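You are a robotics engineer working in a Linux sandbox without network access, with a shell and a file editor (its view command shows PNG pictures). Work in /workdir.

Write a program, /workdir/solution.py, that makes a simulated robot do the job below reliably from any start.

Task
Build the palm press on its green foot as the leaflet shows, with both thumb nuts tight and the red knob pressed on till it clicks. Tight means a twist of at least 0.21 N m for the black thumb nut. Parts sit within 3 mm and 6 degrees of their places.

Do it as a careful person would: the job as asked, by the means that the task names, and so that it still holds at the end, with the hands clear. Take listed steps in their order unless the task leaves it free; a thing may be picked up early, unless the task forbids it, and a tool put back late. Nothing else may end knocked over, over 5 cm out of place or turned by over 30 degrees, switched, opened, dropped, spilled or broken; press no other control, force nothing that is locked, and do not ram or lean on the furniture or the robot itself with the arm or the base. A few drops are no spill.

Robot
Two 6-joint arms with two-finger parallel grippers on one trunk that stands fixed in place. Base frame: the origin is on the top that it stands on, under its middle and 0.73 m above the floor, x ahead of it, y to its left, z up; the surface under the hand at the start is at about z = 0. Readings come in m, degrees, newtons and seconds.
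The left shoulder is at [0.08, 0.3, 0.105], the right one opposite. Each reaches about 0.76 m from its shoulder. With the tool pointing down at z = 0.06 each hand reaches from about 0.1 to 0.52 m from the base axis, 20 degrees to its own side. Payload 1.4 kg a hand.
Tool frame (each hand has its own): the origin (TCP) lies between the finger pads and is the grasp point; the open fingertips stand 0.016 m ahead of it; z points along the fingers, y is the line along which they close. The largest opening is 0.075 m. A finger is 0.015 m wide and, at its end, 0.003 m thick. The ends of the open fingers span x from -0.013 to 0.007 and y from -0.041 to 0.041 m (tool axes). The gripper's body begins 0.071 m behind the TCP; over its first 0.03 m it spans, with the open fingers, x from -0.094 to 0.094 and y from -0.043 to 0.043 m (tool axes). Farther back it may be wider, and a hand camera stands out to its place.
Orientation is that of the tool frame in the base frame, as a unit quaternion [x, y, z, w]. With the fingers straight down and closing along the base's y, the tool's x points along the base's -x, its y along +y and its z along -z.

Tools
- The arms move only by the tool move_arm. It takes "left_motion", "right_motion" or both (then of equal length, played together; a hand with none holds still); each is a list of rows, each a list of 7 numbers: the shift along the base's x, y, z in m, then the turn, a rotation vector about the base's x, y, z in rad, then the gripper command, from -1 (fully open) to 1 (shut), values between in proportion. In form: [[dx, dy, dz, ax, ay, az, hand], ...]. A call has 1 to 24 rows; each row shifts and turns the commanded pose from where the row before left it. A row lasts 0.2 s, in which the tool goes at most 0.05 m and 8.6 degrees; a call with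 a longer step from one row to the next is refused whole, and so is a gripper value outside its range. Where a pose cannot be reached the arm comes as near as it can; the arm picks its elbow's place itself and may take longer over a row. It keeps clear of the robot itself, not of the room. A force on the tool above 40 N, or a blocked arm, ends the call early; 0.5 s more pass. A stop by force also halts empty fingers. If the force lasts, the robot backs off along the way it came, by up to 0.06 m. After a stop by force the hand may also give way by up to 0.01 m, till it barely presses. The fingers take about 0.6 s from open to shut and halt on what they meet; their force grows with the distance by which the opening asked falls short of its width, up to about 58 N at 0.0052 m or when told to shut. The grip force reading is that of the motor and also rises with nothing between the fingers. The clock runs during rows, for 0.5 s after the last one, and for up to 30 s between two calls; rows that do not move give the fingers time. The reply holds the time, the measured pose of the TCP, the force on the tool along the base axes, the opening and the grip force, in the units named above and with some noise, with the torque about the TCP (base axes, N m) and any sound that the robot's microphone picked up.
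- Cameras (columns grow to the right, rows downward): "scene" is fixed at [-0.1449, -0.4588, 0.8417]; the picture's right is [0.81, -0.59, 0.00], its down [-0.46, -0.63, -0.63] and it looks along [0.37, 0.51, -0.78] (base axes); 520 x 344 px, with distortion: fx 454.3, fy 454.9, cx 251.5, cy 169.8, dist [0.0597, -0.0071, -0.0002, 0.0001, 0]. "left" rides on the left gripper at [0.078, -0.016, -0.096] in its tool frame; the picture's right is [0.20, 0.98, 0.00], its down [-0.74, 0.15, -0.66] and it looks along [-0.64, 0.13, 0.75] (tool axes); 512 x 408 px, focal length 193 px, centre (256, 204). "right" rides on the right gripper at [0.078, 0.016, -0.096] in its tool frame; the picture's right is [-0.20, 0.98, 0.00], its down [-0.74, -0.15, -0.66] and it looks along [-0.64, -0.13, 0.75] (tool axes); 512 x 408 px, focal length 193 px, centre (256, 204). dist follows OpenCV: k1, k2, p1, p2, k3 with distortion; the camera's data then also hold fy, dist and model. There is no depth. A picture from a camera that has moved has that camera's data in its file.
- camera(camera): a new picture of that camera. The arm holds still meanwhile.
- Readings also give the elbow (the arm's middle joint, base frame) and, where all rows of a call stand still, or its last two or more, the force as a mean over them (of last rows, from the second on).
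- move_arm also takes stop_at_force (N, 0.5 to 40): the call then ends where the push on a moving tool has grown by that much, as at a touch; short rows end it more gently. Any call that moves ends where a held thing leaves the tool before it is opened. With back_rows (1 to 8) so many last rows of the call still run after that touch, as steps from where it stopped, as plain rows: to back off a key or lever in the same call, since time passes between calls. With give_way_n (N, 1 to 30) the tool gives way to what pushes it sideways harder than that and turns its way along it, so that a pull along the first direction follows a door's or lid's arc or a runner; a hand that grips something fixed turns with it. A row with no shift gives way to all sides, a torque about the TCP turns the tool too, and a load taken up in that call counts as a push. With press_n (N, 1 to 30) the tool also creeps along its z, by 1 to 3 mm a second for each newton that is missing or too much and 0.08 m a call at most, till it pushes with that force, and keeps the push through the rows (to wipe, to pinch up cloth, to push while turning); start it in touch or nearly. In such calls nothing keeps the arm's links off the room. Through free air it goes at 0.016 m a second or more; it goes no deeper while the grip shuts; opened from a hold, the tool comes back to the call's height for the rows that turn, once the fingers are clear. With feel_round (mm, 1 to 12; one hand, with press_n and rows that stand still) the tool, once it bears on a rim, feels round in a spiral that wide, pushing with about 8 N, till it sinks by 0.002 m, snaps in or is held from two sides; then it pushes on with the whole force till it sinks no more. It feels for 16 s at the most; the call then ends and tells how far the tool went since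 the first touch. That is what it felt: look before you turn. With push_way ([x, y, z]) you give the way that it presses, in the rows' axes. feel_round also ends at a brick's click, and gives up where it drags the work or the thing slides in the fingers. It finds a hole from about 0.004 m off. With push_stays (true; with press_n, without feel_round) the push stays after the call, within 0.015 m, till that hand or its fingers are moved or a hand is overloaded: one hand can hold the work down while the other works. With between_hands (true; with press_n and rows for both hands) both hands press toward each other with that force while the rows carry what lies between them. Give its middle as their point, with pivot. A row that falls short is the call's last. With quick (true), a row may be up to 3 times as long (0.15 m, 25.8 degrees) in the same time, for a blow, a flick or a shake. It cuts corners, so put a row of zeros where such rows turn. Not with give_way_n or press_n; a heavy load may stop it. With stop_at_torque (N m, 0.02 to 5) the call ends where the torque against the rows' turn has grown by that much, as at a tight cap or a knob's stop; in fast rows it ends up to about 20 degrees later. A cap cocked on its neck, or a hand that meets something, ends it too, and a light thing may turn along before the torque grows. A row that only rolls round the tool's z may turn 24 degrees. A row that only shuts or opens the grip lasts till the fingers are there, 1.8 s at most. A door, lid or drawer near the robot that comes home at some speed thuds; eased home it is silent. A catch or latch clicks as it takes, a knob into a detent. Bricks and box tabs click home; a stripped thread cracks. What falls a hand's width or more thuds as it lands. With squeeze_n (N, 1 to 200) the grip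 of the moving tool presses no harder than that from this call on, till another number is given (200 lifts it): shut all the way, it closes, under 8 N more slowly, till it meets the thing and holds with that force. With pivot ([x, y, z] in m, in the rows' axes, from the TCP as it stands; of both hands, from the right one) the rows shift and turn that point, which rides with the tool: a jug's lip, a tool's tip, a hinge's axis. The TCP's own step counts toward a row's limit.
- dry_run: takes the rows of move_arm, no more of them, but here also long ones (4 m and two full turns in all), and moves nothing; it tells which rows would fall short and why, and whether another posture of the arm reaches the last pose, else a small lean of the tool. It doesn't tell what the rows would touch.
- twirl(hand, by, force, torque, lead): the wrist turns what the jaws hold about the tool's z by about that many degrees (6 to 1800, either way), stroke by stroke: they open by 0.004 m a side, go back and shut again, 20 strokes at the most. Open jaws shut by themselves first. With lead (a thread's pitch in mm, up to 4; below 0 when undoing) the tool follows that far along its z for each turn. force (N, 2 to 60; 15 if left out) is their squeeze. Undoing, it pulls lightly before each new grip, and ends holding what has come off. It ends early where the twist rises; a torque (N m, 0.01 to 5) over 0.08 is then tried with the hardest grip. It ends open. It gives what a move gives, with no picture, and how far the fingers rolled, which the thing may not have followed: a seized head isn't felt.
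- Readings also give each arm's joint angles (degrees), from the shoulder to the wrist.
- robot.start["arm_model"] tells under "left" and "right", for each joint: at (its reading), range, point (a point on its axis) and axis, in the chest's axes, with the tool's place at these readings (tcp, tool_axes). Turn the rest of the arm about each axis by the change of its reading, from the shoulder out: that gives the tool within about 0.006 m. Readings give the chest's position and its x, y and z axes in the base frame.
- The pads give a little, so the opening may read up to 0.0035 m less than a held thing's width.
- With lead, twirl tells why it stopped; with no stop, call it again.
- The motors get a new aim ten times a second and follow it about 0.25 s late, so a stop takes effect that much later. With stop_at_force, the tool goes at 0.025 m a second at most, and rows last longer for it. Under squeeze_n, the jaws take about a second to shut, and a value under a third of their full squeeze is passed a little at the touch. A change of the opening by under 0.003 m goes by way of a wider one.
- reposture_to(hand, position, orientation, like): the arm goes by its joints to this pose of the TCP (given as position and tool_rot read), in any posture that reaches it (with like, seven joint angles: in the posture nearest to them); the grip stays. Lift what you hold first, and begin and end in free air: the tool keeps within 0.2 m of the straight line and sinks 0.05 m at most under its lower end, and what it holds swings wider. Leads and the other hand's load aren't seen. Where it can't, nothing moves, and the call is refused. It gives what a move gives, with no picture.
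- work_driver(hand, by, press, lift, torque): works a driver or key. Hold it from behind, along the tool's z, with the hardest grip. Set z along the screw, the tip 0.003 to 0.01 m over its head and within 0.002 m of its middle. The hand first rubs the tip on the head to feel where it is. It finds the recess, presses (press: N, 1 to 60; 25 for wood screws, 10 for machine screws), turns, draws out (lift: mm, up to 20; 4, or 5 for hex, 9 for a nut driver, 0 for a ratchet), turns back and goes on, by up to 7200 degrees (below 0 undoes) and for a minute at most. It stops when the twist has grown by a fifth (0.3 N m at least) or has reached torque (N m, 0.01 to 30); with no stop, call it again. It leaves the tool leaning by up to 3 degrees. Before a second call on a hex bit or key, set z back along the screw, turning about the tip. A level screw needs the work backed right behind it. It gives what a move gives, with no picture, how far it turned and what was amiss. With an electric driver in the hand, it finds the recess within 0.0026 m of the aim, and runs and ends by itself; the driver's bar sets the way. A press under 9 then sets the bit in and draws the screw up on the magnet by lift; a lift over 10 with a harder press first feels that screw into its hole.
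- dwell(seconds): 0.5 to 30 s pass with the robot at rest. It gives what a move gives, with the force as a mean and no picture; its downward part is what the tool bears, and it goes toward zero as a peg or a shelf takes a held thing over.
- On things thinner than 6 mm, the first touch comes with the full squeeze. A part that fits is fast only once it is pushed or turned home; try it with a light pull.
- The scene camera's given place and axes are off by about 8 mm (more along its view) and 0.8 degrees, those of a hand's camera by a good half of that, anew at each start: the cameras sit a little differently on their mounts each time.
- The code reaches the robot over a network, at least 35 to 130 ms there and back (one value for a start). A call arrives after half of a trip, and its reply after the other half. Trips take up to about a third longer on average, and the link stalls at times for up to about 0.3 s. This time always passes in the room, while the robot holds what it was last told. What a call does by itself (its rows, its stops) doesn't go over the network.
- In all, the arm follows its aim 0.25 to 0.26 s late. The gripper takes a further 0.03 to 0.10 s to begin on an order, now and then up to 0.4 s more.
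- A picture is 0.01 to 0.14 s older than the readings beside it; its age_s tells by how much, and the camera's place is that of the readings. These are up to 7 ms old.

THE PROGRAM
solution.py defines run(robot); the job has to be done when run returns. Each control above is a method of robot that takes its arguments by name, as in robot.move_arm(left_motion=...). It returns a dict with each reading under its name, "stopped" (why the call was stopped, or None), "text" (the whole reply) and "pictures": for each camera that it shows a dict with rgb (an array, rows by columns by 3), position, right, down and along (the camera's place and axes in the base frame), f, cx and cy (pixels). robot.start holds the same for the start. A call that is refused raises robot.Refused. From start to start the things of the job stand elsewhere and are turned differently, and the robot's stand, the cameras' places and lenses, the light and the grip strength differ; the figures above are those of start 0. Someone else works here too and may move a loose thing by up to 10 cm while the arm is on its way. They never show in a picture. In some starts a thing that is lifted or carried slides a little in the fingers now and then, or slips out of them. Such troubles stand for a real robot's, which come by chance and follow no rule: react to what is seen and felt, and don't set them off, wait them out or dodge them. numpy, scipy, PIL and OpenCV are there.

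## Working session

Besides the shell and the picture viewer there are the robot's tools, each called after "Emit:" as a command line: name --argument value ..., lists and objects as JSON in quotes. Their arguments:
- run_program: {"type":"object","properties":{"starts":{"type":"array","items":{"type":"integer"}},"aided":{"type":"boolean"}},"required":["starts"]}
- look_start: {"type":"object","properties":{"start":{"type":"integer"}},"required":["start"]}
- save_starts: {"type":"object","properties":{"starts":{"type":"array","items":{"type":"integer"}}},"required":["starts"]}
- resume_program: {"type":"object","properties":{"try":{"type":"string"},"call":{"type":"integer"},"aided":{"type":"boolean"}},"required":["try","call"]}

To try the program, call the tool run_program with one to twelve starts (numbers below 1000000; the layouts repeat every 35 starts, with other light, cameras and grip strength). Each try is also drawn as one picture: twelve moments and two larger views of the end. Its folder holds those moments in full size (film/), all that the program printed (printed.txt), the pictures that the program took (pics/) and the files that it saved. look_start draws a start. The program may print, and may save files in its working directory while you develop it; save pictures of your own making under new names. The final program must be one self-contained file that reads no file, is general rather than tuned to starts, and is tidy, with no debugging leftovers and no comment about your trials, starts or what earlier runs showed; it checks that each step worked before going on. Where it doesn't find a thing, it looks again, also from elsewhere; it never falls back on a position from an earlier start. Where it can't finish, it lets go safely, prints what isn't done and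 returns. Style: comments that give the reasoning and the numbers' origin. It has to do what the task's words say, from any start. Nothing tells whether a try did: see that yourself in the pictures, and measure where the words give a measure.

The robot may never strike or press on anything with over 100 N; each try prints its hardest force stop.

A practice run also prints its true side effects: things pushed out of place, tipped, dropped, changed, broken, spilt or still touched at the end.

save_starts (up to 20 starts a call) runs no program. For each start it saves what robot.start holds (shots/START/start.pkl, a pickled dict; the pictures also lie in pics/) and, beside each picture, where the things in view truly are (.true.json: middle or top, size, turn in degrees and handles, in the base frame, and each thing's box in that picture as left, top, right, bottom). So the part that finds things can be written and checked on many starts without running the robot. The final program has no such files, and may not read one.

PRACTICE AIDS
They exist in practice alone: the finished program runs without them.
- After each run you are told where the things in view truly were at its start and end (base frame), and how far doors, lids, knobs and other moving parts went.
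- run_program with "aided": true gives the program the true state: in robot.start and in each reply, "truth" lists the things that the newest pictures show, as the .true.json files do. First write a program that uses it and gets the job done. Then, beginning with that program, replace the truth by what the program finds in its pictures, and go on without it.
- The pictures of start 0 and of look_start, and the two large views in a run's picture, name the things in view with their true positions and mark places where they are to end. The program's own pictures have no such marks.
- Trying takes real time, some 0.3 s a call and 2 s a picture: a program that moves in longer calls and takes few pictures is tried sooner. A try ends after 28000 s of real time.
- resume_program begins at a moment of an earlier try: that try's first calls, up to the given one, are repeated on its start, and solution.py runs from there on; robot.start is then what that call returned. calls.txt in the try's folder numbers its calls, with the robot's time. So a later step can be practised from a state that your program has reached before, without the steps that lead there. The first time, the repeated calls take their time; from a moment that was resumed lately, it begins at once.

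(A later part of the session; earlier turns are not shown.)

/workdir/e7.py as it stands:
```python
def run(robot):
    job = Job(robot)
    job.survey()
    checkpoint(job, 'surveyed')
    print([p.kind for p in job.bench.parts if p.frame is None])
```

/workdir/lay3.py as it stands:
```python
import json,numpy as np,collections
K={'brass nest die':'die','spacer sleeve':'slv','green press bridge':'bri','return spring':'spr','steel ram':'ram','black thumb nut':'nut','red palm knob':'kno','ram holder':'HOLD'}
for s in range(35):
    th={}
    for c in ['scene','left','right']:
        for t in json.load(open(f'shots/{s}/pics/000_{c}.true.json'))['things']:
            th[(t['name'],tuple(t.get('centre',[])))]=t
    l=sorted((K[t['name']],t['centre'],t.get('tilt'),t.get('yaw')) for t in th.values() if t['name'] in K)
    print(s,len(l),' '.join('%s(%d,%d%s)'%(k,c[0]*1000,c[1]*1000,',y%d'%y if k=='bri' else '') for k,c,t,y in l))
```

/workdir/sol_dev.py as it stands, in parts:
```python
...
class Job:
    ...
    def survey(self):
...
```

Emit:
run_program --starts '[13,14,15,16,17,18,19,20,21,22,23,24]' --aided true

```text
start 13: the program ran to its end; ended at 137 s after 79 calls; force stops 0; side effects: none; picture: runs/017_start13/film.png
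truly, at the start (base frame, m): brass nest die middle [0.239, 0.297, 0.01], turned 8.0 degrees; spacer sleeve middle [0.236, 0.23, 0.038], turned -8.0 degrees; spacer sleeve middle [0.205, 0.169, 0.038], turned 176.0 degrees; green press bridge middle [0.195, -0.077, 0.012], turned 39.0 degrees; return spring middle [0.34, 0.128, 0.008], turned -171.0 degrees; steel ram middle [0.338, 0.074, 0.051], turned -53.0 degrees; black thumb nut middle [0.112, 0.187, 0.008], turned 70.0 degrees; black thumb nut middle [0.137, 0.117, 0.008], turned -16.0 degrees; red palm knob middle [0.386, -0.228, 0.016], turned -65.0 degrees; big plunger middle [0.387, 0.433, 0.016], turned -60.0 degrees; big plunger middle [0.349, 0.433, 0.016], turned -130.0 degrees; big plunger middle [0.311, 0.433, 0.016], turned 160.0 degrees; return spring coils middle [0.34, 0.128, 0.023], slid to 0.0 (shut 0.0, open 0.014); spring and plunger holder middle [0.33, 0.455, 0.006], turned -90.0 degrees; short steel spring coils middle [0.387, 0.477, 0.016], slid to 0.0 (shut 0.0, open 0.007); big plunger middle [0.273, 0.433, 0.016], turned 90.0 degrees
truly, at the end (base frame, m): brass nest die middle [0.239, 0.297, 0.01], turned 8.0 degrees; spacer sleeve middle [0.236, 0.23, 0.038], turned -8.0 degrees; spacer sleeve middle [0.205, 0.169, 0.038], turned 176.0 degrees; green press bridge middle [0.195, -0.077, 0.012], turned 39.0 degrees; return spring middle [0.34, 0.128, 0.008], turned -171.0 degrees; steel ram middle [0.338, 0.074, 0.051], turned -53.0 degrees; black thumb nut middle [0.112, 0.187, 0.008], turned 70.0 degrees; black thumb nut middle [0.137, 0.117, 0.008], turned -16.0 degrees; red palm knob middle [0.386, -0.228, 0.016], turned -65.0 degrees; big plunger middle [0.349, 0.433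, 0.016], turned -130.0 degrees; big plunger middle [0.273, 0.433, 0.016], turned 90.0 degrees; big plunger middle [0.387, 0.433, 0.016], turned -60.0 degrees; spring and plunger holder middle [0.33, 0.455, 0.006], turned -90.0 degrees; return spring coils middle [0.34, 0.128, 0.023], slid to 0.0 (shut 0.0, open 0.014); ram holder middle [0.38, -0.105, 0.019], turned -90.0 degrees
truly, parts that move: return spring coils slides from 0 (shut) to 14 (open) mm: 0 at the start, 0 to 0 on the way, 0 at the end; short steel spring coils slides from 0 (shut) to 7 (open) mm: 0 at the start, 0 to 0 on the way, 0 at the end
[]

start 14: the program ran to its end; ended at 128 s after 79 calls; force stops 0; side effects: none; picture: runs/017_start14/film.png
truly, at the start (base frame, m): brass nest die middle [0.373, 0.295, 0.01], turned 101.0 degrees; spacer sleeve middle [0.265, -0.143, 0.038], turned -67.0 degrees; spacer sleeve middle [0.14, 0.165, 0.038], turned 82.0 degrees; green press bridge middle [0.143, -0.1, 0.012], turned -14.0 degrees; return spring middle [0.401, -0.09, 0.008], turned 105.0 degrees; steel ram middle [0.321, 0.197, 0.051], turned -96.0 degrees; black thumb nut middle [0.4, 0.11, 0.008], turned 168.0 degrees; black thumb nut middle [0.29, -0.065, 0.008], turned -14.0 degrees; red palm knob middle [0.203, 0.016, 0.016], turned 150.0 degrees; big plunger middle [0.387, 0.383, 0.016], turned -60.0 degrees; big plunger middle [0.349, 0.383, 0.016], turned -130.0 degrees; big plunger middle [0.311, 0.383, 0.016], turned 160.0 degrees; short steel spring coils middle [0.387, 0.427, 0.016], slid to 0.0 (shut 0.0, open 0.007); spring and plunger holder middle [0.33, 0.405, 0.006], turned -90.0 degrees; short steel spring middle [0.387, 0.427,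 0.009], turned 90.0 degrees; short steel spring coils middle [0.349, 0.427, 0.016], slid to 0.0 (shut 0.0, open 0.007)
truly, at the end (base frame, m): brass nest die middle [0.373, 0.295, 0.01], turned 101.0 degrees; spacer sleeve middle [0.265, -0.143, 0.038], turned -67.0 degrees; spacer sleeve middle [0.14, 0.165, 0.038], turned 82.0 degrees; green press bridge middle [0.143, -0.1, 0.012], turned -14.0 degrees; return spring middle [0.401, -0.09, 0.008], turned 105.0 degrees; steel ram middle [0.321, 0.197, 0.051], turned -96.0 degrees; black thumb nut middle [0.4, 0.11, 0.008], turned 168.0 degrees; black thumb nut middle [0.29, -0.065, 0.008], turned -14.0 degrees; red palm knob middle [0.203, 0.016, 0.016], turned 150.0 degrees; big plunger middle [0.311, 0.383, 0.016], turned 160.0 degrees; big plunger middle [0.273, 0.383, 0.016], turned 90.0 degrees; big plunger middle [0.349, 0.383, 0.016], turned -130.0 degrees; big plunger middle [0.387, 0.383, 0.016], turned -60.0 degrees; spring and plunger holder middle [0.33, 0.405, 0.006], turned -90.0 degrees; ram holder middle [0.38, -0.155, 0.019], turned -90.0 degrees; return spring coils middle [0.401, -0.09, 0.023], slid to 0.0 (shut 0.0, open 0.014)
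truly, parts that move: short steel spring coils slides from 0 (shut) to 7 (open) mm: 0 at the start, 0 to 0 on the way, 0 at the end; return spring coils slides from 0 (shut) to 14 (open) mm: 0 at the start, 0 to 0 on the way, 0 at the end
[]

start 15: the program ran to its end; ended at 135 s after 80 calls; force stops 0; side effects: none; picture: runs/017_start15/film.png
truly, at the start (base frame, m): brass nest die middle [0.349, 0.226, 0.01], turned -63.0 degrees; spacer sleeve middle [0.396, -0.006, 0.038], turned 71.0 degrees; spacer sleeve middle [0.264, -0.036, 0.038], turned -176.0 degrees; green press bridge middle [0.156, -0.031, 0.012], turned -50.0 degrees; return spring middle [0.297, -0.163, 0.008], turned -82.0 degrees; steel ram middle [0.225, -0.168, 0.051], turned 38.0 degrees; black thumb nut middle [0.27, 0.179, 0.008], turned 132.0 degrees; black thumb nut middle [0.223, 0.283, 0.008], turned -122.0 degrees; red palm knob middle [0.332, -0.065, 0.016], turned -135.0 degrees; big plunger middle [0.387, 0.383, 0.016], turned -60.0 degrees; big plunger middle [0.349, 0.383, 0.016], turned -130.0 degrees; big plunger middle [0.311, 0.383, 0.016], turned 160.0 degrees; short steel spring coils middle [0.387, 0.427, 0.016], slid to 0.0 (shut 0.0, open 0.007); spring and plunger holder middle [0.33, 0.405, 0.006], turned -90.0 degrees; short steel spring coils middle [0.349, 0.427, 0.016], slid to 0.0 (shut 0.0, open 0.007); ram holder middle [0.38, -0.155, 0.019], turned -90.0 degrees
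truly, at the end (base frame, m): brass nest die middle [0.349, 0.226, 0.01], turned -63.0 degrees; spacer sleeve middle [0.396, -0.006, 0.038], turned 71.0 degrees; spacer sleeve middle [0.264, -0.036, 0.038], turned -176.0 degrees; green press bridge middle [0.156, -0.031, 0.012], turned -50.0 degrees; black thumb nut middle [0.27, 0.179, 0.008], turned 132.0 degrees; black thumb nut middle [0.223, 0.283, 0.008], turned -122.0 degrees; red palm knob middle [0.332, -0.065, 0.016], turned -135.0 degrees; big plunger middle [0.311, 0.383, 0.016], turned 160.0 degrees; big plunger middle [0.349, 0.383, 0.016], turned -130.0 degrees; big plunger middle [0.273, 0.383, 0.016], turned 90.0 degrees; big plunger middle [0.387, 0.383, 0.016], turned -60.0 degrees; spring and plunger holder middle [0.33, 0.405, 0.006], turned -90.0 degrees; ram holder middle [0.38, -0.155, 0.019], turned -90.0 degrees; palm press leaflet middle [0.549, 0.119, 0.133], turned -91.0 degrees; set of cord locks leaflet middle [0.544, 0.6, 0.133], turned -90.0 degrees
truly, parts that move: short steel spring coils slides from 0 (shut) to 7 (open) mm: 0 at the start, 0 to 0 on the way, 0 at the end; return spring coils slides from 0 (shut) to 14 (open) mm: 0 at the start, 0 to 0 on the way, 0 at the end
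[]

start 16: the program ran to its end; ended at 132 s after 80 calls; force stops 0; side effects: none; picture: runs/017_start16/film.png
truly, at the start (base frame, m): brass nest die middle [0.32, 0.162, 0.01], turned -15.0 degrees; spacer sleeve middle [0.327, 0.268, 0.038], turned -55.0 degrees; spacer sleeve middle [0.17, -0.056, 0.038], turned 78.0 degrees; green press bridge middle [0.295, -0.294, 0.012], turned 26.0 degrees; steel ram middle [0.204, -0.142, 0.051], turned 67.0 degrees; black thumb nut middle [0.084, 0.005, 0.008], turned -113.0 degrees; black thumb nut middle [0.165, 0.165, 0.008], turned -94.0 degrees; red palm knob middle [0.024, -0.103, 0.016], turned -77.0 degrees; big plunger middle [0.337, 0.333, 0.016], turned -60.0 degrees; ram holder middle [0.33, -0.205, 0.019], turned -90.0 degrees; short steel spring coils middle [0.337, 0.377, 0.016], slid to 0.0 (shut 0.0, open 0.007); big plunger middle [0.299, 0.333, 0.016], turned -130.0 degrees; short steel spring middle [0.337, 0.377, 0.009], turned 90.0 degrees; short steel spring coils middle [0.299, 0.377, 0.016], slid to 0.0 (shut 0.0, open 0.007); short steel spring middle [0.299, 0.377, 0.009], turned 90.0 degrees; big plunger middle [0.261, 0.333, 0.016], turned 160.0 degrees
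truly, at the end (base frame, m): brass nest die middle [0.32, 0.162, 0.01], turned -15.0 degrees; spacer sleeve middle [0.327, 0.268, 0.038], turned -55.0 degrees; spacer sleeve middle [0.17, -0.056, 0.038], turned 78.0 degrees; green press bridge middle [0.295, -0.294, 0.012], turned 26.0 degrees; steel ram middle [0.204, -0.142, 0.051], turned 67.0 degrees; black thumb nut middle [0.084, 0.005, 0.008], turned -113.0 degrees; black thumb nut middle [0.165, 0.165, 0.008], turned -94.0 degrees; red palm knob middle [0.024, -0.103, 0.016], turned -77.0 degrees; big plunger middle [0.299, 0.333, 0.016], turned -130.0 degrees; big plunger middle [0.337, 0.333, 0.016], turned -60.0 degrees; big plunger middle [0.261, 0.333, 0.016], turned 160.0 degrees; short steel spring coils middle [0.337, 0.377, 0.016], slid to 0.0 (shut 0.0, open 0.007); short steel spring coils middle [0.261, 0.377, 0.016], slid to 0.0 (shut 0.0, open 0.007); big plunger middle [0.223, 0.333, 0.016], turned 90.0 degrees; short steel spring coils middle [0.223, 0.377, 0.016], slid to 0.0 (shut 0.0, open 0.007); spring and plunger holder middle [0.28, 0.355, 0.006], turned -90.0 degrees
truly, parts that move: short steel spring coils slides from 0 (shut) to 7 (open) mm: 0 at the start, 0 to 0 on the way, 0 at the end; return spring coils slides from 0 (shut) to 14 (open) mm: 0 at the start, 0 to 0 on the way, 0 at the end
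[]

start 17: the program ran to its end; ended at 124 s after 78 calls; force stops 0; side effects: none; picture: runs/017_start17/film.png
truly, at the start (base frame, m): brass nest die middle [0.151, 0.11, 0.01], turned 92.0 degrees; spacer sleeve middle [0.104, -0.021, 0.038], turned 67.0 degrees; spacer sleeve middle [0.434, 0.037, 0.038], turned 175.0 degrees; green press bridge middle [0.4, -0.461, 0.012], turned 21.0 degrees; return spring middle [0.151, -0.196, 0.008], turned 62.0 degrees; steel ram middle [0.366, -0.266, 0.051], turned 77.0 degrees; black thumb nut middle [0.363, 0.018, 0.008], turned -157.0 degrees; black thumb nut middle [0.172, -0.266, 0.008], turned -106.0 degrees; red palm knob middle [0.41, -0.124, 0.016], turned 138.0 degrees; short steel spring coils middle [0.387, 0.227, 0.016], slid to 0.0 (shut 0.0, open 0.007); ram holder middle [0.38, -0.355, 0.019], turned -90.0 degrees; short steel spring middle [0.387, 0.227, 0.009], turned 90.0 degrees; short steel spring coils middle [0.349, 0.227, 0.016], slid to 0.0 (shut 0.0, open 0.007); short steel spring middle [0.349, 0.227, 0.009], turned 90.0 degrees; short steel spring coils middle [0.311, 0.227, 0.016], slid to 0.0 (shut 0.0, open 0.007); big plunger middle [0.387, 0.183, 0.016], turned -60.0 degrees
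truly, at the end (base frame, m): brass nest die middle [0.151, 0.11, 0.01], turned 92.0 degrees; spacer sleeve middle [0.104, -0.021, 0.038], turned 67.0 degrees; spacer sleeve middle [0.434, 0.037, 0.038], turned 175.0 degrees; green press bridge middle [0.4, -0.461, 0.012], turned 21.0 degrees; return spring middle [0.151, -0.196, 0.008], turned 62.0 degrees; steel ram middle [0.366, -0.266, 0.051], turned 77.0 degrees; black thumb nut middle [0.363, 0.018, 0.008], turned -157.0 degrees; black thumb nut middle [0.172, -0.266, 0.008], turned -106.0 degrees; red palm knob middle [0.41, -0.124, 0.016], turned 138.0 degrees; set of cord locks leaflet middle [0.544, 0.4, 0.133], turned -90.0 degrees; ram holder middle [0.38, -0.355, 0.019], turned -90.0 degrees; big plunger middle [0.311, 0.183, 0.016], turned 160.0 degrees; big plunger middle [0.349, 0.183, 0.016], turned -130.0 degrees; spring and plunger holder middle [0.33, 0.205, 0.006], turned -90.0 degrees; big plunger middle [0.273, 0.183, 0.016], turned 90.0 degrees; big plunger middle [0.387, 0.183, 0.016], turned -60.0 degrees
truly, parts that move: short steel spring coils slides from 0 (shut) to 7 (open) mm: 0 at the start, 0 to 0 on the way, 0 at the end; return spring coils slides from 0 (shut) to 14 (open) mm: 0 at the start, 0 to 0 on the way, 0 at the end
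[]

start 18: the program ran to its end; ended at 131 s after 79 calls; force stops 0; side effects: none; picture: runs/017_start18/film.png
truly, at the start (base frame, m): brass nest die middle [0.352, 0.113, 0.01], turned -50.0 degrees; spacer sleeve middle [0.221, 0.095, 0.038], turned 164.0 degrees; green press bridge middle [0.132, -0.045, 0.012], turned 61.0 degrees; return spring middle [0.261, -0.251, 0.008], turned -99.0 degrees; steel ram middle [0.213, 0.174, 0.051], turned -177.0 degrees; black thumb nut middle [0.116, 0.189, 0.008], turned -18.0 degrees; black thumb nut middle [0.352, -0.061, 0.008], turned 53.0 degrees; red palm knob middle [0.286, -0.054, 0.016], turned 96.0 degrees; big plunger middle [0.387, 0.383, 0.016], turned -60.0 degrees; big plunger middle [0.349, 0.383, 0.016], turned -130.0 degrees; big plunger middle [0.311, 0.383, 0.016], turned 160.0 degrees; short steel spring coils middle [0.387, 0.427, 0.016], slid to 0.0 (shut 0.0, open 0.007); spring and plunger holder middle [0.33, 0.405, 0.006], turned -90.0 degrees; short steel spring coils middle [0.349, 0.427, 0.016], slid to 0.0 (shut 0.0, open 0.007); ram holder middle [0.38, -0.155, 0.019], turned -90.0 degrees; return spring coils middle [0.261, -0.251, 0.023], slid to 0.0 (shut 0.0, open 0.014)
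truly, at the end (base frame, m): brass nest die middle [0.352, 0.113, 0.01], turned -50.0 degrees; spacer sleeve middle [0.281, 0.25, 0.038], turned -162.0 degrees; spacer sleeve middle [0.221, 0.095, 0.038], turned 164.0 degrees; green press bridge middle [0.132, -0.045, 0.012], turned 61.0 degrees; return spring middle [0.261, -0.251, 0.008], turned -99.0 degrees; steel ram middle [0.213, 0.174, 0.051], turned -177.0 degrees; black thumb nut middle [0.116, 0.189, 0.008], turned -18.0 degrees; black thumb nut middle [0.352, -0.061, 0.008], turned 53.0 degrees; red palm knob middle [0.286, -0.054, 0.016], turned 96.0 degrees; big plunger middle [0.311, 0.383, 0.016], turned 160.0 degrees; big plunger middle [0.349, 0.383, 0.016], turned -130.0 degrees; big plunger middle [0.273, 0.383, 0.016], turned 90.0 degrees; big plunger middle [0.387, 0.383, 0.016], turned -60.0 degrees; short steel spring coils middle [0.311, 0.427, 0.016], slid to 0.0 (shut 0.0, open 0.007); short steel spring coils middle [0.349, 0.427, 0.016], slid to 0.0 (shut 0.0, open 0.007); spring and plunger holder middle [0.33, 0.405, 0.006], turned -90.0 degrees
truly, parts that move: short steel spring coils slides from 0 (shut) to 7 (open) mm: 0 at the start, 0 to 0 on the way, 0 at the end; return spring coils slides from 0 (shut) to 14 (open) mm: 0 at the start, 0 to 0 on the way, 0 at the end
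[]

start 19: the program ran to its end; ended at 135 s after 79 calls; force stops 0; side effects: none; picture: runs/017_start19/film.png
truly, at the start (base frame, m): brass nest die middle [0.303, 0.176, 0.01], turned -73.0 degrees; spacer sleeve middle [0.227, 0.229, 0.038], turned -160.0 degrees; spacer sleeve middle [0.287, 0.243, 0.038], turned 53.0 degrees; green press bridge middle [0.212, -0.155, 0.012], turned 84.0 degrees; return spring middle [0.24, -0.02, 0.008], turned 116.0 degrees; steel ram middle [0.304, -0.043, 0.051], turned -44.0 degrees; black thumb nut middle [0.136, 0.103, 0.008], turned 153.0 degrees; black thumb nut middle [0.116, 0.18, 0.008], turned -168.0 degrees; red palm knob middle [0.107, -0.041, 0.016], turned -13.0 degrees; big plunger middle [0.337, 0.433, 0.016], turned -60.0 degrees; big plunger middle [0.299, 0.433, 0.016], turned -130.0 degrees; short steel spring coils middle [0.337, 0.477, 0.016], slid to 0.0 (shut 0.0, open 0.007); big plunger middle [0.261, 0.433, 0.016], turned 160.0 degrees; short steel spring middle [0.337, 0.477, 0.009], turned 90.0 degrees; ram holder middle [0.33, -0.105, 0.019], turned -90.0 degrees; spring and plunger holder middle [0.28, 0.455, 0.006], turned -90.0 degrees
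truly, at the end (base frame, m): brass nest die middle [0.303, 0.176, 0.01], turned -73.0 degrees; spacer sleeve middle [0.227, 0.229, 0.038], turned -160.0 degrees; spacer sleeve middle [0.287, 0.243, 0.038], turned 53.0 degrees; green press bridge middle [0.212, -0.155, 0.012], turned 84.0 degrees; return spring middle [0.24, -0.02, 0.008], turned 116.0 degrees; steel ram middle [0.304, -0.043, 0.051], turned -44.0 degrees; black thumb nut middle [0.136, 0.103, 0.008], turned 153.0 degrees; black thumb nut middle [0.116, 0.18, 0.008], turned -168.0 degrees; red palm knob middle [0.107, -0.041, 0.016], turned -13.0 degrees; big plunger middle [0.299, 0.433, 0.016], turned -130.0 degrees; big plunger middle [0.337, 0.433, 0.016], turned -60.0 degrees; big plunger middle [0.261, 0.433, 0.016], turned 160.0 degrees; big plunger middle [0.223, 0.433, 0.016], turned 90.0 degrees; spring and plunger holder middle [0.28, 0.455, 0.006], turned -90.0 degrees; ram holder middle [0.33, -0.105, 0.019], turned -90.0 degrees; palm press leaflet middle [0.534, 0.09, 0.133], turned -84.0 degrees
truly, parts that move: short steel spring coils slides from 0 (shut) to 7 (open) mm: 0 at the start, 0 to 0 on the way, 0 at the end; return spring coils slides from 0 (shut) to 14 (open) mm: 0 at the start, 0 to 0 on the way, 0 at the end
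[]

start 20: the program ran to its end; ended at 136 s after 79 calls; force stops 0; side effects: none; picture: runs/017_start20/film.png
truly, at the start (base frame, m): brass nest die middle [0.411, 0.13, 0.01], turned 86.0 degrees; spacer sleeve middle [0.365, 0.023, 0.038], turned -138.0 degrees; spacer sleeve middle [0.143, 0.034, 0.038], turned 154.0 degrees; green press bridge middle [0.166, -0.107, 0.012], turned -150.0 degrees; return spring middle [0.192, 0.202, 0.008], turned 156.0 degrees; steel ram middle [0.424, -0.043, 0.051], turned -113.0 degrees; black thumb nut middle [0.213, 0.002, 0.008], turned 95.0 degrees; black thumb nut middle [0.364, 0.222, 0.008], turned -18.0 degrees; red palm knob middle [0.244, -0.276, 0.016], turned 89.0 degrees; big plunger middle [0.387, 0.383, 0.016], turned -60.0 degrees; big plunger middle [0.349, 0.383, 0.016], turned -130.0 degrees; big plunger middle [0.311, 0.383, 0.016], turned 160.0 degrees; short steel spring coils middle [0.387, 0.427, 0.016], slid to 0.0 (shut 0.0, open 0.007); spring and plunger holder middle [0.33, 0.405, 0.006], turned -90.0 degrees; short steel spring middle [0.387, 0.427, 0.009], turned 90.0 degrees; short steel spring coils middle [0.349, 0.427, 0.016], slid to 0.0 (shut 0.0, open 0.007)
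truly, at the end (base frame, m): brass nest die middle [0.411, 0.13, 0.01], turned 86.0 degrees; spacer sleeve middle [0.365, 0.023, 0.038], turned -138.0 degrees; spacer sleeve middle [0.143, 0.034, 0.038], turned 154.0 degrees; green press bridge middle [0.166, -0.107, 0.012], turned -150.0 degrees; return spring middle [0.192, 0.202, 0.008], turned 156.0 degrees; steel ram middle [0.424, -0.043, 0.051], turned -113.0 degrees; black thumb nut middle [0.213, 0.002, 0.008], turned 95.0 degrees; black thumb nut middle [0.364, 0.222, 0.008], turned -18.0 degrees; red palm knob middle [0.244, -0.276, 0.016], turned 89.0 degrees; big plunger middle [0.311, 0.383, 0.016], turned 160.0 degrees; big plunger middle [0.349, 0.383, 0.016], turned -130.0 degrees; big plunger middle [0.273, 0.383, 0.016], turned 90.0 degrees; big plunger middle [0.387, 0.383, 0.016], turned -60.0 degrees; short steel spring coils middle [0.273, 0.427, 0.016], slid to 0.0 (shut 0.0, open 0.007); spring and plunger holder middle [0.33, 0.405, 0.006], turned -90.0 degrees; return spring coils middle [0.192, 0.202, 0.023], slid to 0.0 (shut 0.0, open 0.014)
truly, parts that move: short steel spring coils slides from 0 (shut) to 7 (open) mm: 0 at the start, 0 to 0 on the way, 0 at the end; return spring coils slides from 0 (shut) to 14 (open) mm: 0 at the start, 0 to 0 on the way, 0 at the end
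[]

start 21: the program ran to its end; ended at 132 s after 79 calls; force stops 0; side effects: none; picture: runs/017_start21/film.png
truly, at the start (base frame, m): brass nest die middle [0.25, 0.134, 0.01], turned 88.0 degrees; spacer sleeve middle [0.339, 0.097, 0.038], turned -29.0 degrees; spacer sleeve middle [0.41, 0.093, 0.038], turned -169.0 degrees; green press bridge middle [0.11, -0.131, 0.012], turned 139.0 degrees; return spring middle [0.337, -0.07, 0.008], turned 18.0 degrees; steel ram middle [0.417, -0.319, 0.051], turned -165.0 degrees; black thumb nut middle [0.34, -0.02, 0.008], turned 176.0 degrees; black thumb nut middle [0.367, -0.168, 0.008], turned -116.0 degrees; red palm knob middle [0.292, -0.223, 0.016], turned -43.0 degrees; big plunger middle [0.387, 0.283, 0.016], turned -60.0 degrees; short steel spring coils middle [0.387, 0.327, 0.016], slid to 0.0 (shut 0.0, open 0.007); big plunger middle [0.349, 0.283, 0.016], turned -130.0 degrees; short steel spring middle [0.387, 0.327, 0.009], turned 90.0 degrees; ram holder middle [0.38, -0.255, 0.019], turned -90.0 degrees; short steel spring coils middle [0.349, 0.327, 0.016], slid to 0.0 (shut 0.0, open 0.007); short steel spring middle [0.349, 0.327, 0.009], turned 90.0 degrees
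truly, at the end (base frame, m): brass nest die middle [0.25, 0.134, 0.01], turned 88.0 degrees; spacer sleeve middle [0.339, 0.097, 0.038], turned -29.0 degrees; spacer sleeve middle [0.41, 0.093, 0.038], turned -169.0 degrees; green press bridge middle [0.11, -0.131, 0.012], turned 139.0 degrees; return spring middle [0.337, -0.07, 0.008], turned 18.0 degrees; steel ram middle [0.417, -0.319, 0.051], turned -165.0 degrees; black thumb nut middle [0.34, -0.02, 0.008], turned 176.0 degrees; black thumb nut middle [0.367, -0.168, 0.008], turned -116.0 degrees; red palm knob middle [0.292, -0.223, 0.016], turned -43.0 degrees; ram holder middle [0.38, -0.255, 0.019], turned -90.0 degrees; short steel spring coils middle [0.311, 0.327, 0.016], slid to 0.0 (shut 0.0, open 0.007); short steel spring coils middle [0.273, 0.327, 0.016], slid to 0.0 (shut 0.0, open 0.007); short steel spring coils middle [0.349, 0.327, 0.016], slid to 0.0 (shut 0.0, open 0.007); big plunger middle [0.311, 0.283, 0.016], turned 160.0 degrees; big plunger middle [0.273, 0.283, 0.016], turned 90.0 degrees; big plunger middle [0.349, 0.283, 0.016], turned -130.0 degrees
truly, parts that move: short steel spring coils slides from 0 (shut) to 7 (open) mm: 0 at the start, 0 to 0 on the way, 0 at the end; return spring coils slides from 0 (shut) to 14 (open) mm: 0 at the start, 0 to 0 on the way, 0 at the end
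[]

start 22: the program ran to its end; ended at 130 s after 78 calls; force stops 0; side effects: none; picture: runs/017_start22/film.png
truly, at the start (base frame, m): brass nest die middle [0.276, 0.213, 0.01], turned -162.0 degrees; spacer sleeve middle [0.203, 0.021, 0.038], turned 53.0 degrees; spacer sleeve middle [0.441, 0.198, 0.038], turned -45.0 degrees; green press bridge middle [0.338, 0.251, 0.012], turned -84.0 degrees; return spring middle [0.198, 0.067, 0.008], turned 94.0 degrees; steel ram middle [0.332, 0.14, 0.051], turned 93.0 degrees; black thumb nut middle [0.444, 0.33, 0.008], turned -141.0 degrees; black thumb nut middle [0.317, 0.01, 0.008], turned 77.0 degrees; red palm knob middle [0.268, -0.106, 0.016], turned -41.0 degrees; big plunger middle [0.387, 0.433, 0.016], turned -60.0 degrees; big plunger middle [0.349, 0.433, 0.016], turned -130.0 degrees; big plunger middle [0.311, 0.433, 0.016], turned 160.0 degrees; spring and plunger holder middle [0.33, 0.455, 0.006], turned -90.0 degrees; short steel spring coils middle [0.387, 0.477, 0.016], slid to 0.0 (shut 0.0, open 0.007); big plunger middle [0.273, 0.433, 0.016], turned 90.0 degrees; short steel spring coils middle [0.349, 0.477, 0.016], slid to 0.0 (shut 0.0, open 0.007)
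truly, at the end (base frame, m): brass nest die middle [0.276, 0.213, 0.01], turned -162.0 degrees; spacer sleeve middle [0.203, 0.021, 0.038], turned 53.0 degrees; spacer sleeve middle [0.441, 0.198, 0.038], turned -45.0 degrees; green press bridge middle [0.338, 0.251, 0.012], turned -84.0 degrees; return spring middle [0.198, 0.067, 0.008], turned 94.0 degrees; steel ram middle [0.332, 0.14, 0.051], turned 93.0 degrees; black thumb nut middle [0.444, 0.33, 0.008], turned -141.0 degrees; black thumb nut middle [0.317, 0.01, 0.008], turned 77.0 degrees; red palm knob middle [0.268, -0.106, 0.016], turned -41.0 degrees; big plunger middle [0.311, 0.433, 0.016], turned 160.0 degrees; big plunger middle [0.273, 0.433, 0.016], turned 90.0 degrees; big plunger middle [0.349, 0.433, 0.016], turned -130.0 degrees; big plunger middle [0.387, 0.433, 0.016], turned -60.0 degrees; spring and plunger holder middle [0.33, 0.455, 0.006], turned -90.0 degrees; ram holder middle [0.38, -0.105, 0.019], turned -90.0 degrees
truly, parts that move: short steel spring coils slides from 0 (shut) to 7 (open) mm: 0 at the start, 0 to 0 on the way, 0 at the end; return spring coils slides from 0 (shut) to 14 (open) mm: 0 at the start, 0 to 0 on the way, 0 at the end
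['sleeve']

start 23: the program ran to its end; ended at 129 s after 78 calls; force stops 0; side effects: none; picture: runs/017_start23/film.png
truly, at the start (base frame, m): brass nest die middle [0.358, -0.358, 0.01], turned -64.0 degrees; spacer sleeve middle [0.308, -0.308, 0.038], turned 27.0 degrees; spacer sleeve middle [0.203, -0.162, 0.038], turned -106.0 degrees; green press bridge middle [0.159, -0.441, 0.012], turned 145.0 degrees; steel ram middle [0.292, -0.447, 0.051], turned -153.0 degrees; black thumb nut middle [0.363, -0.177, 0.008], turned 33.0 degrees; black thumb nut middle [0.072, -0.143, 0.008], turned 55.0 degrees; set of cord locks leaflet middle [0.497, 0.251, 0.133], turned -91.0 degrees; palm press leaflet middle [0.528, -0.236, 0.133], turned -81.0 degrees; red barrel tray middle [0.265, 0.445, 0.006], turned -90.0 degrees; ram holder middle [0.33, -0.505, 0.019], turned -90.0 degrees; short steel spring coils middle [0.337, 0.077, 0.016], slid to 0.0 (shut 0.0, open 0.007); short steel spring middle [0.337, 0.077, 0.009], turned 90.0 degrees; big plunger middle [0.337, 0.033, 0.016], turned -60.0 degrees; spring and plunger holder middle [0.28, 0.055, 0.006], turned -90.0 degrees; big plunger middle [0.299, 0.033, 0.016], turned -130.0 degrees
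truly, at the end (base frame, m): brass nest die middle [0.358, -0.358, 0.01], turned -64.0 degrees; spacer sleeve middle [0.308, -0.308, 0.038], turned 27.0 degrees; spacer sleeve middle [0.203, -0.162, 0.038], turned -106.0 degrees; green press bridge middle [0.159, -0.441, 0.012], turned 145.0 degrees; steel ram middle [0.292, -0.447, 0.051], turned -153.0 degrees; black thumb nut middle [0.363, -0.177, 0.008], turned 33.0 degrees; black thumb nut middle [0.072, -0.143, 0.008], turned 55.0 degrees; red palm knob middle [0.262, -0.634, 0.016], turned -5.0 degrees; set of cord locks leaflet middle [0.497, 0.251, 0.133], turned -91.0 degrees; palm press leaflet middle [0.528, -0.236, 0.133], turned -81.0 degrees; ram holder middle [0.33, -0.505, 0.019], turned -90.0 degrees; short steel spring coils middle [0.261, 0.077, 0.016], slid to 0.0 (shut 0.0, open 0.007)
truly, parts that move: short steel spring coils slides from 0 (shut) to 7 (open) mm: 0 at the start, 0 to 0 on the way, 0 at the end; return spring coils slides from 0 (shut) to 14 (open) mm: 0 at the start, 0 to 0 on the way, 0 at the end
['spring']

start 24: the program ran to its end; ended at 128 s after 79 calls; force stops 0; side effects: none; picture: runs/017_start24/film.png
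truly, at the start (base frame, m): brass nest die middle [0.186, -0.113, 0.01], turned 102.0 degrees; spacer sleeve middle [0.427, 0.121, 0.038], turned -87.0 degrees; spacer sleeve middle [0.377, 0.296, 0.038], turned 50.0 degrees; green press bridge middle [0.183, 0.031, 0.012], turned -79.0 degrees; return spring middle [0.262, 0.227, 0.008], turned -68.0 degrees; steel ram middle [0.31, -0.197, 0.051], turned -141.0 degrees; black thumb nut middle [0.222, 0.177, 0.008], turned -25.0 degrees; black thumb nut middle [0.312, 0.242, 0.008], turned 17.0 degrees; red palm knob middle [0.219, -0.207, 0.016], turned 131.0 degrees; big plunger middle [0.387, 0.383, 0.016], turned -60.0 degrees; big plunger middle [0.349, 0.383, 0.016], turned -130.0 degrees; big plunger middle [0.311, 0.383, 0.016], turned 160.0 degrees; short steel spring coils middle [0.387, 0.427, 0.016], slid to 0.0 (shut 0.0, open 0.007); spring and plunger holder middle [0.33, 0.405, 0.006], turned -90.0 degrees; short steel spring coils middle [0.349, 0.427, 0.016], slid to 0.0 (shut 0.0, open 0.007); ram holder middle [0.38, -0.155, 0.019], turned -90.0 degrees
truly, at the end (base frame, m): brass nest die middle [0.186, -0.113, 0.01], turned 102.0 degrees; spacer sleeve middle [0.427, 0.121, 0.038], turned -87.0 degrees; spacer sleeve middle [0.377, 0.296, 0.038], turned 50.0 degrees; green press bridge middle [0.183, 0.031, 0.012], turned -79.0 degrees; return spring middle [0.262, 0.227, 0.008], turned -68.0 degrees; black thumb nut middle [0.222, 0.177, 0.008], turned -25.0 degrees; black thumb nut middle [0.312, 0.242, 0.008], turned 17.0 degrees; big plunger middle [0.311, 0.383, 0.016], turned 160.0 degrees; big plunger middle [0.349, 0.383, 0.016], turned -130.0 degrees; big plunger middle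 [0.273, 0.383, 0.016], turned 90.0 degrees; big plunger middle [0.387, 0.383, 0.016], turned -60.0 degrees; spring and plunger holder middle [0.33, 0.405, 0.006], turned -90.0 degrees; return spring coils middle [0.262, 0.227, 0.023], slid to 0.0 (shut 0.0, open 0.014); ram holder middle [0.38, -0.155, 0.019], turned -90.0 degrees; set of cord locks leaflet middle [0.544, 0.6, 0.133], turned -90.0 degrees
truly, parts that move: short steel spring coils slides from 0 (shut) to 7 (open) mm: 0 at the start, 0 to 0 on the way, 0 at the end; return spring coils slides from 0 (shut) to 14 (open) mm: 0 at the start, 0 to 0 on the way, 0 at the end
[]
```

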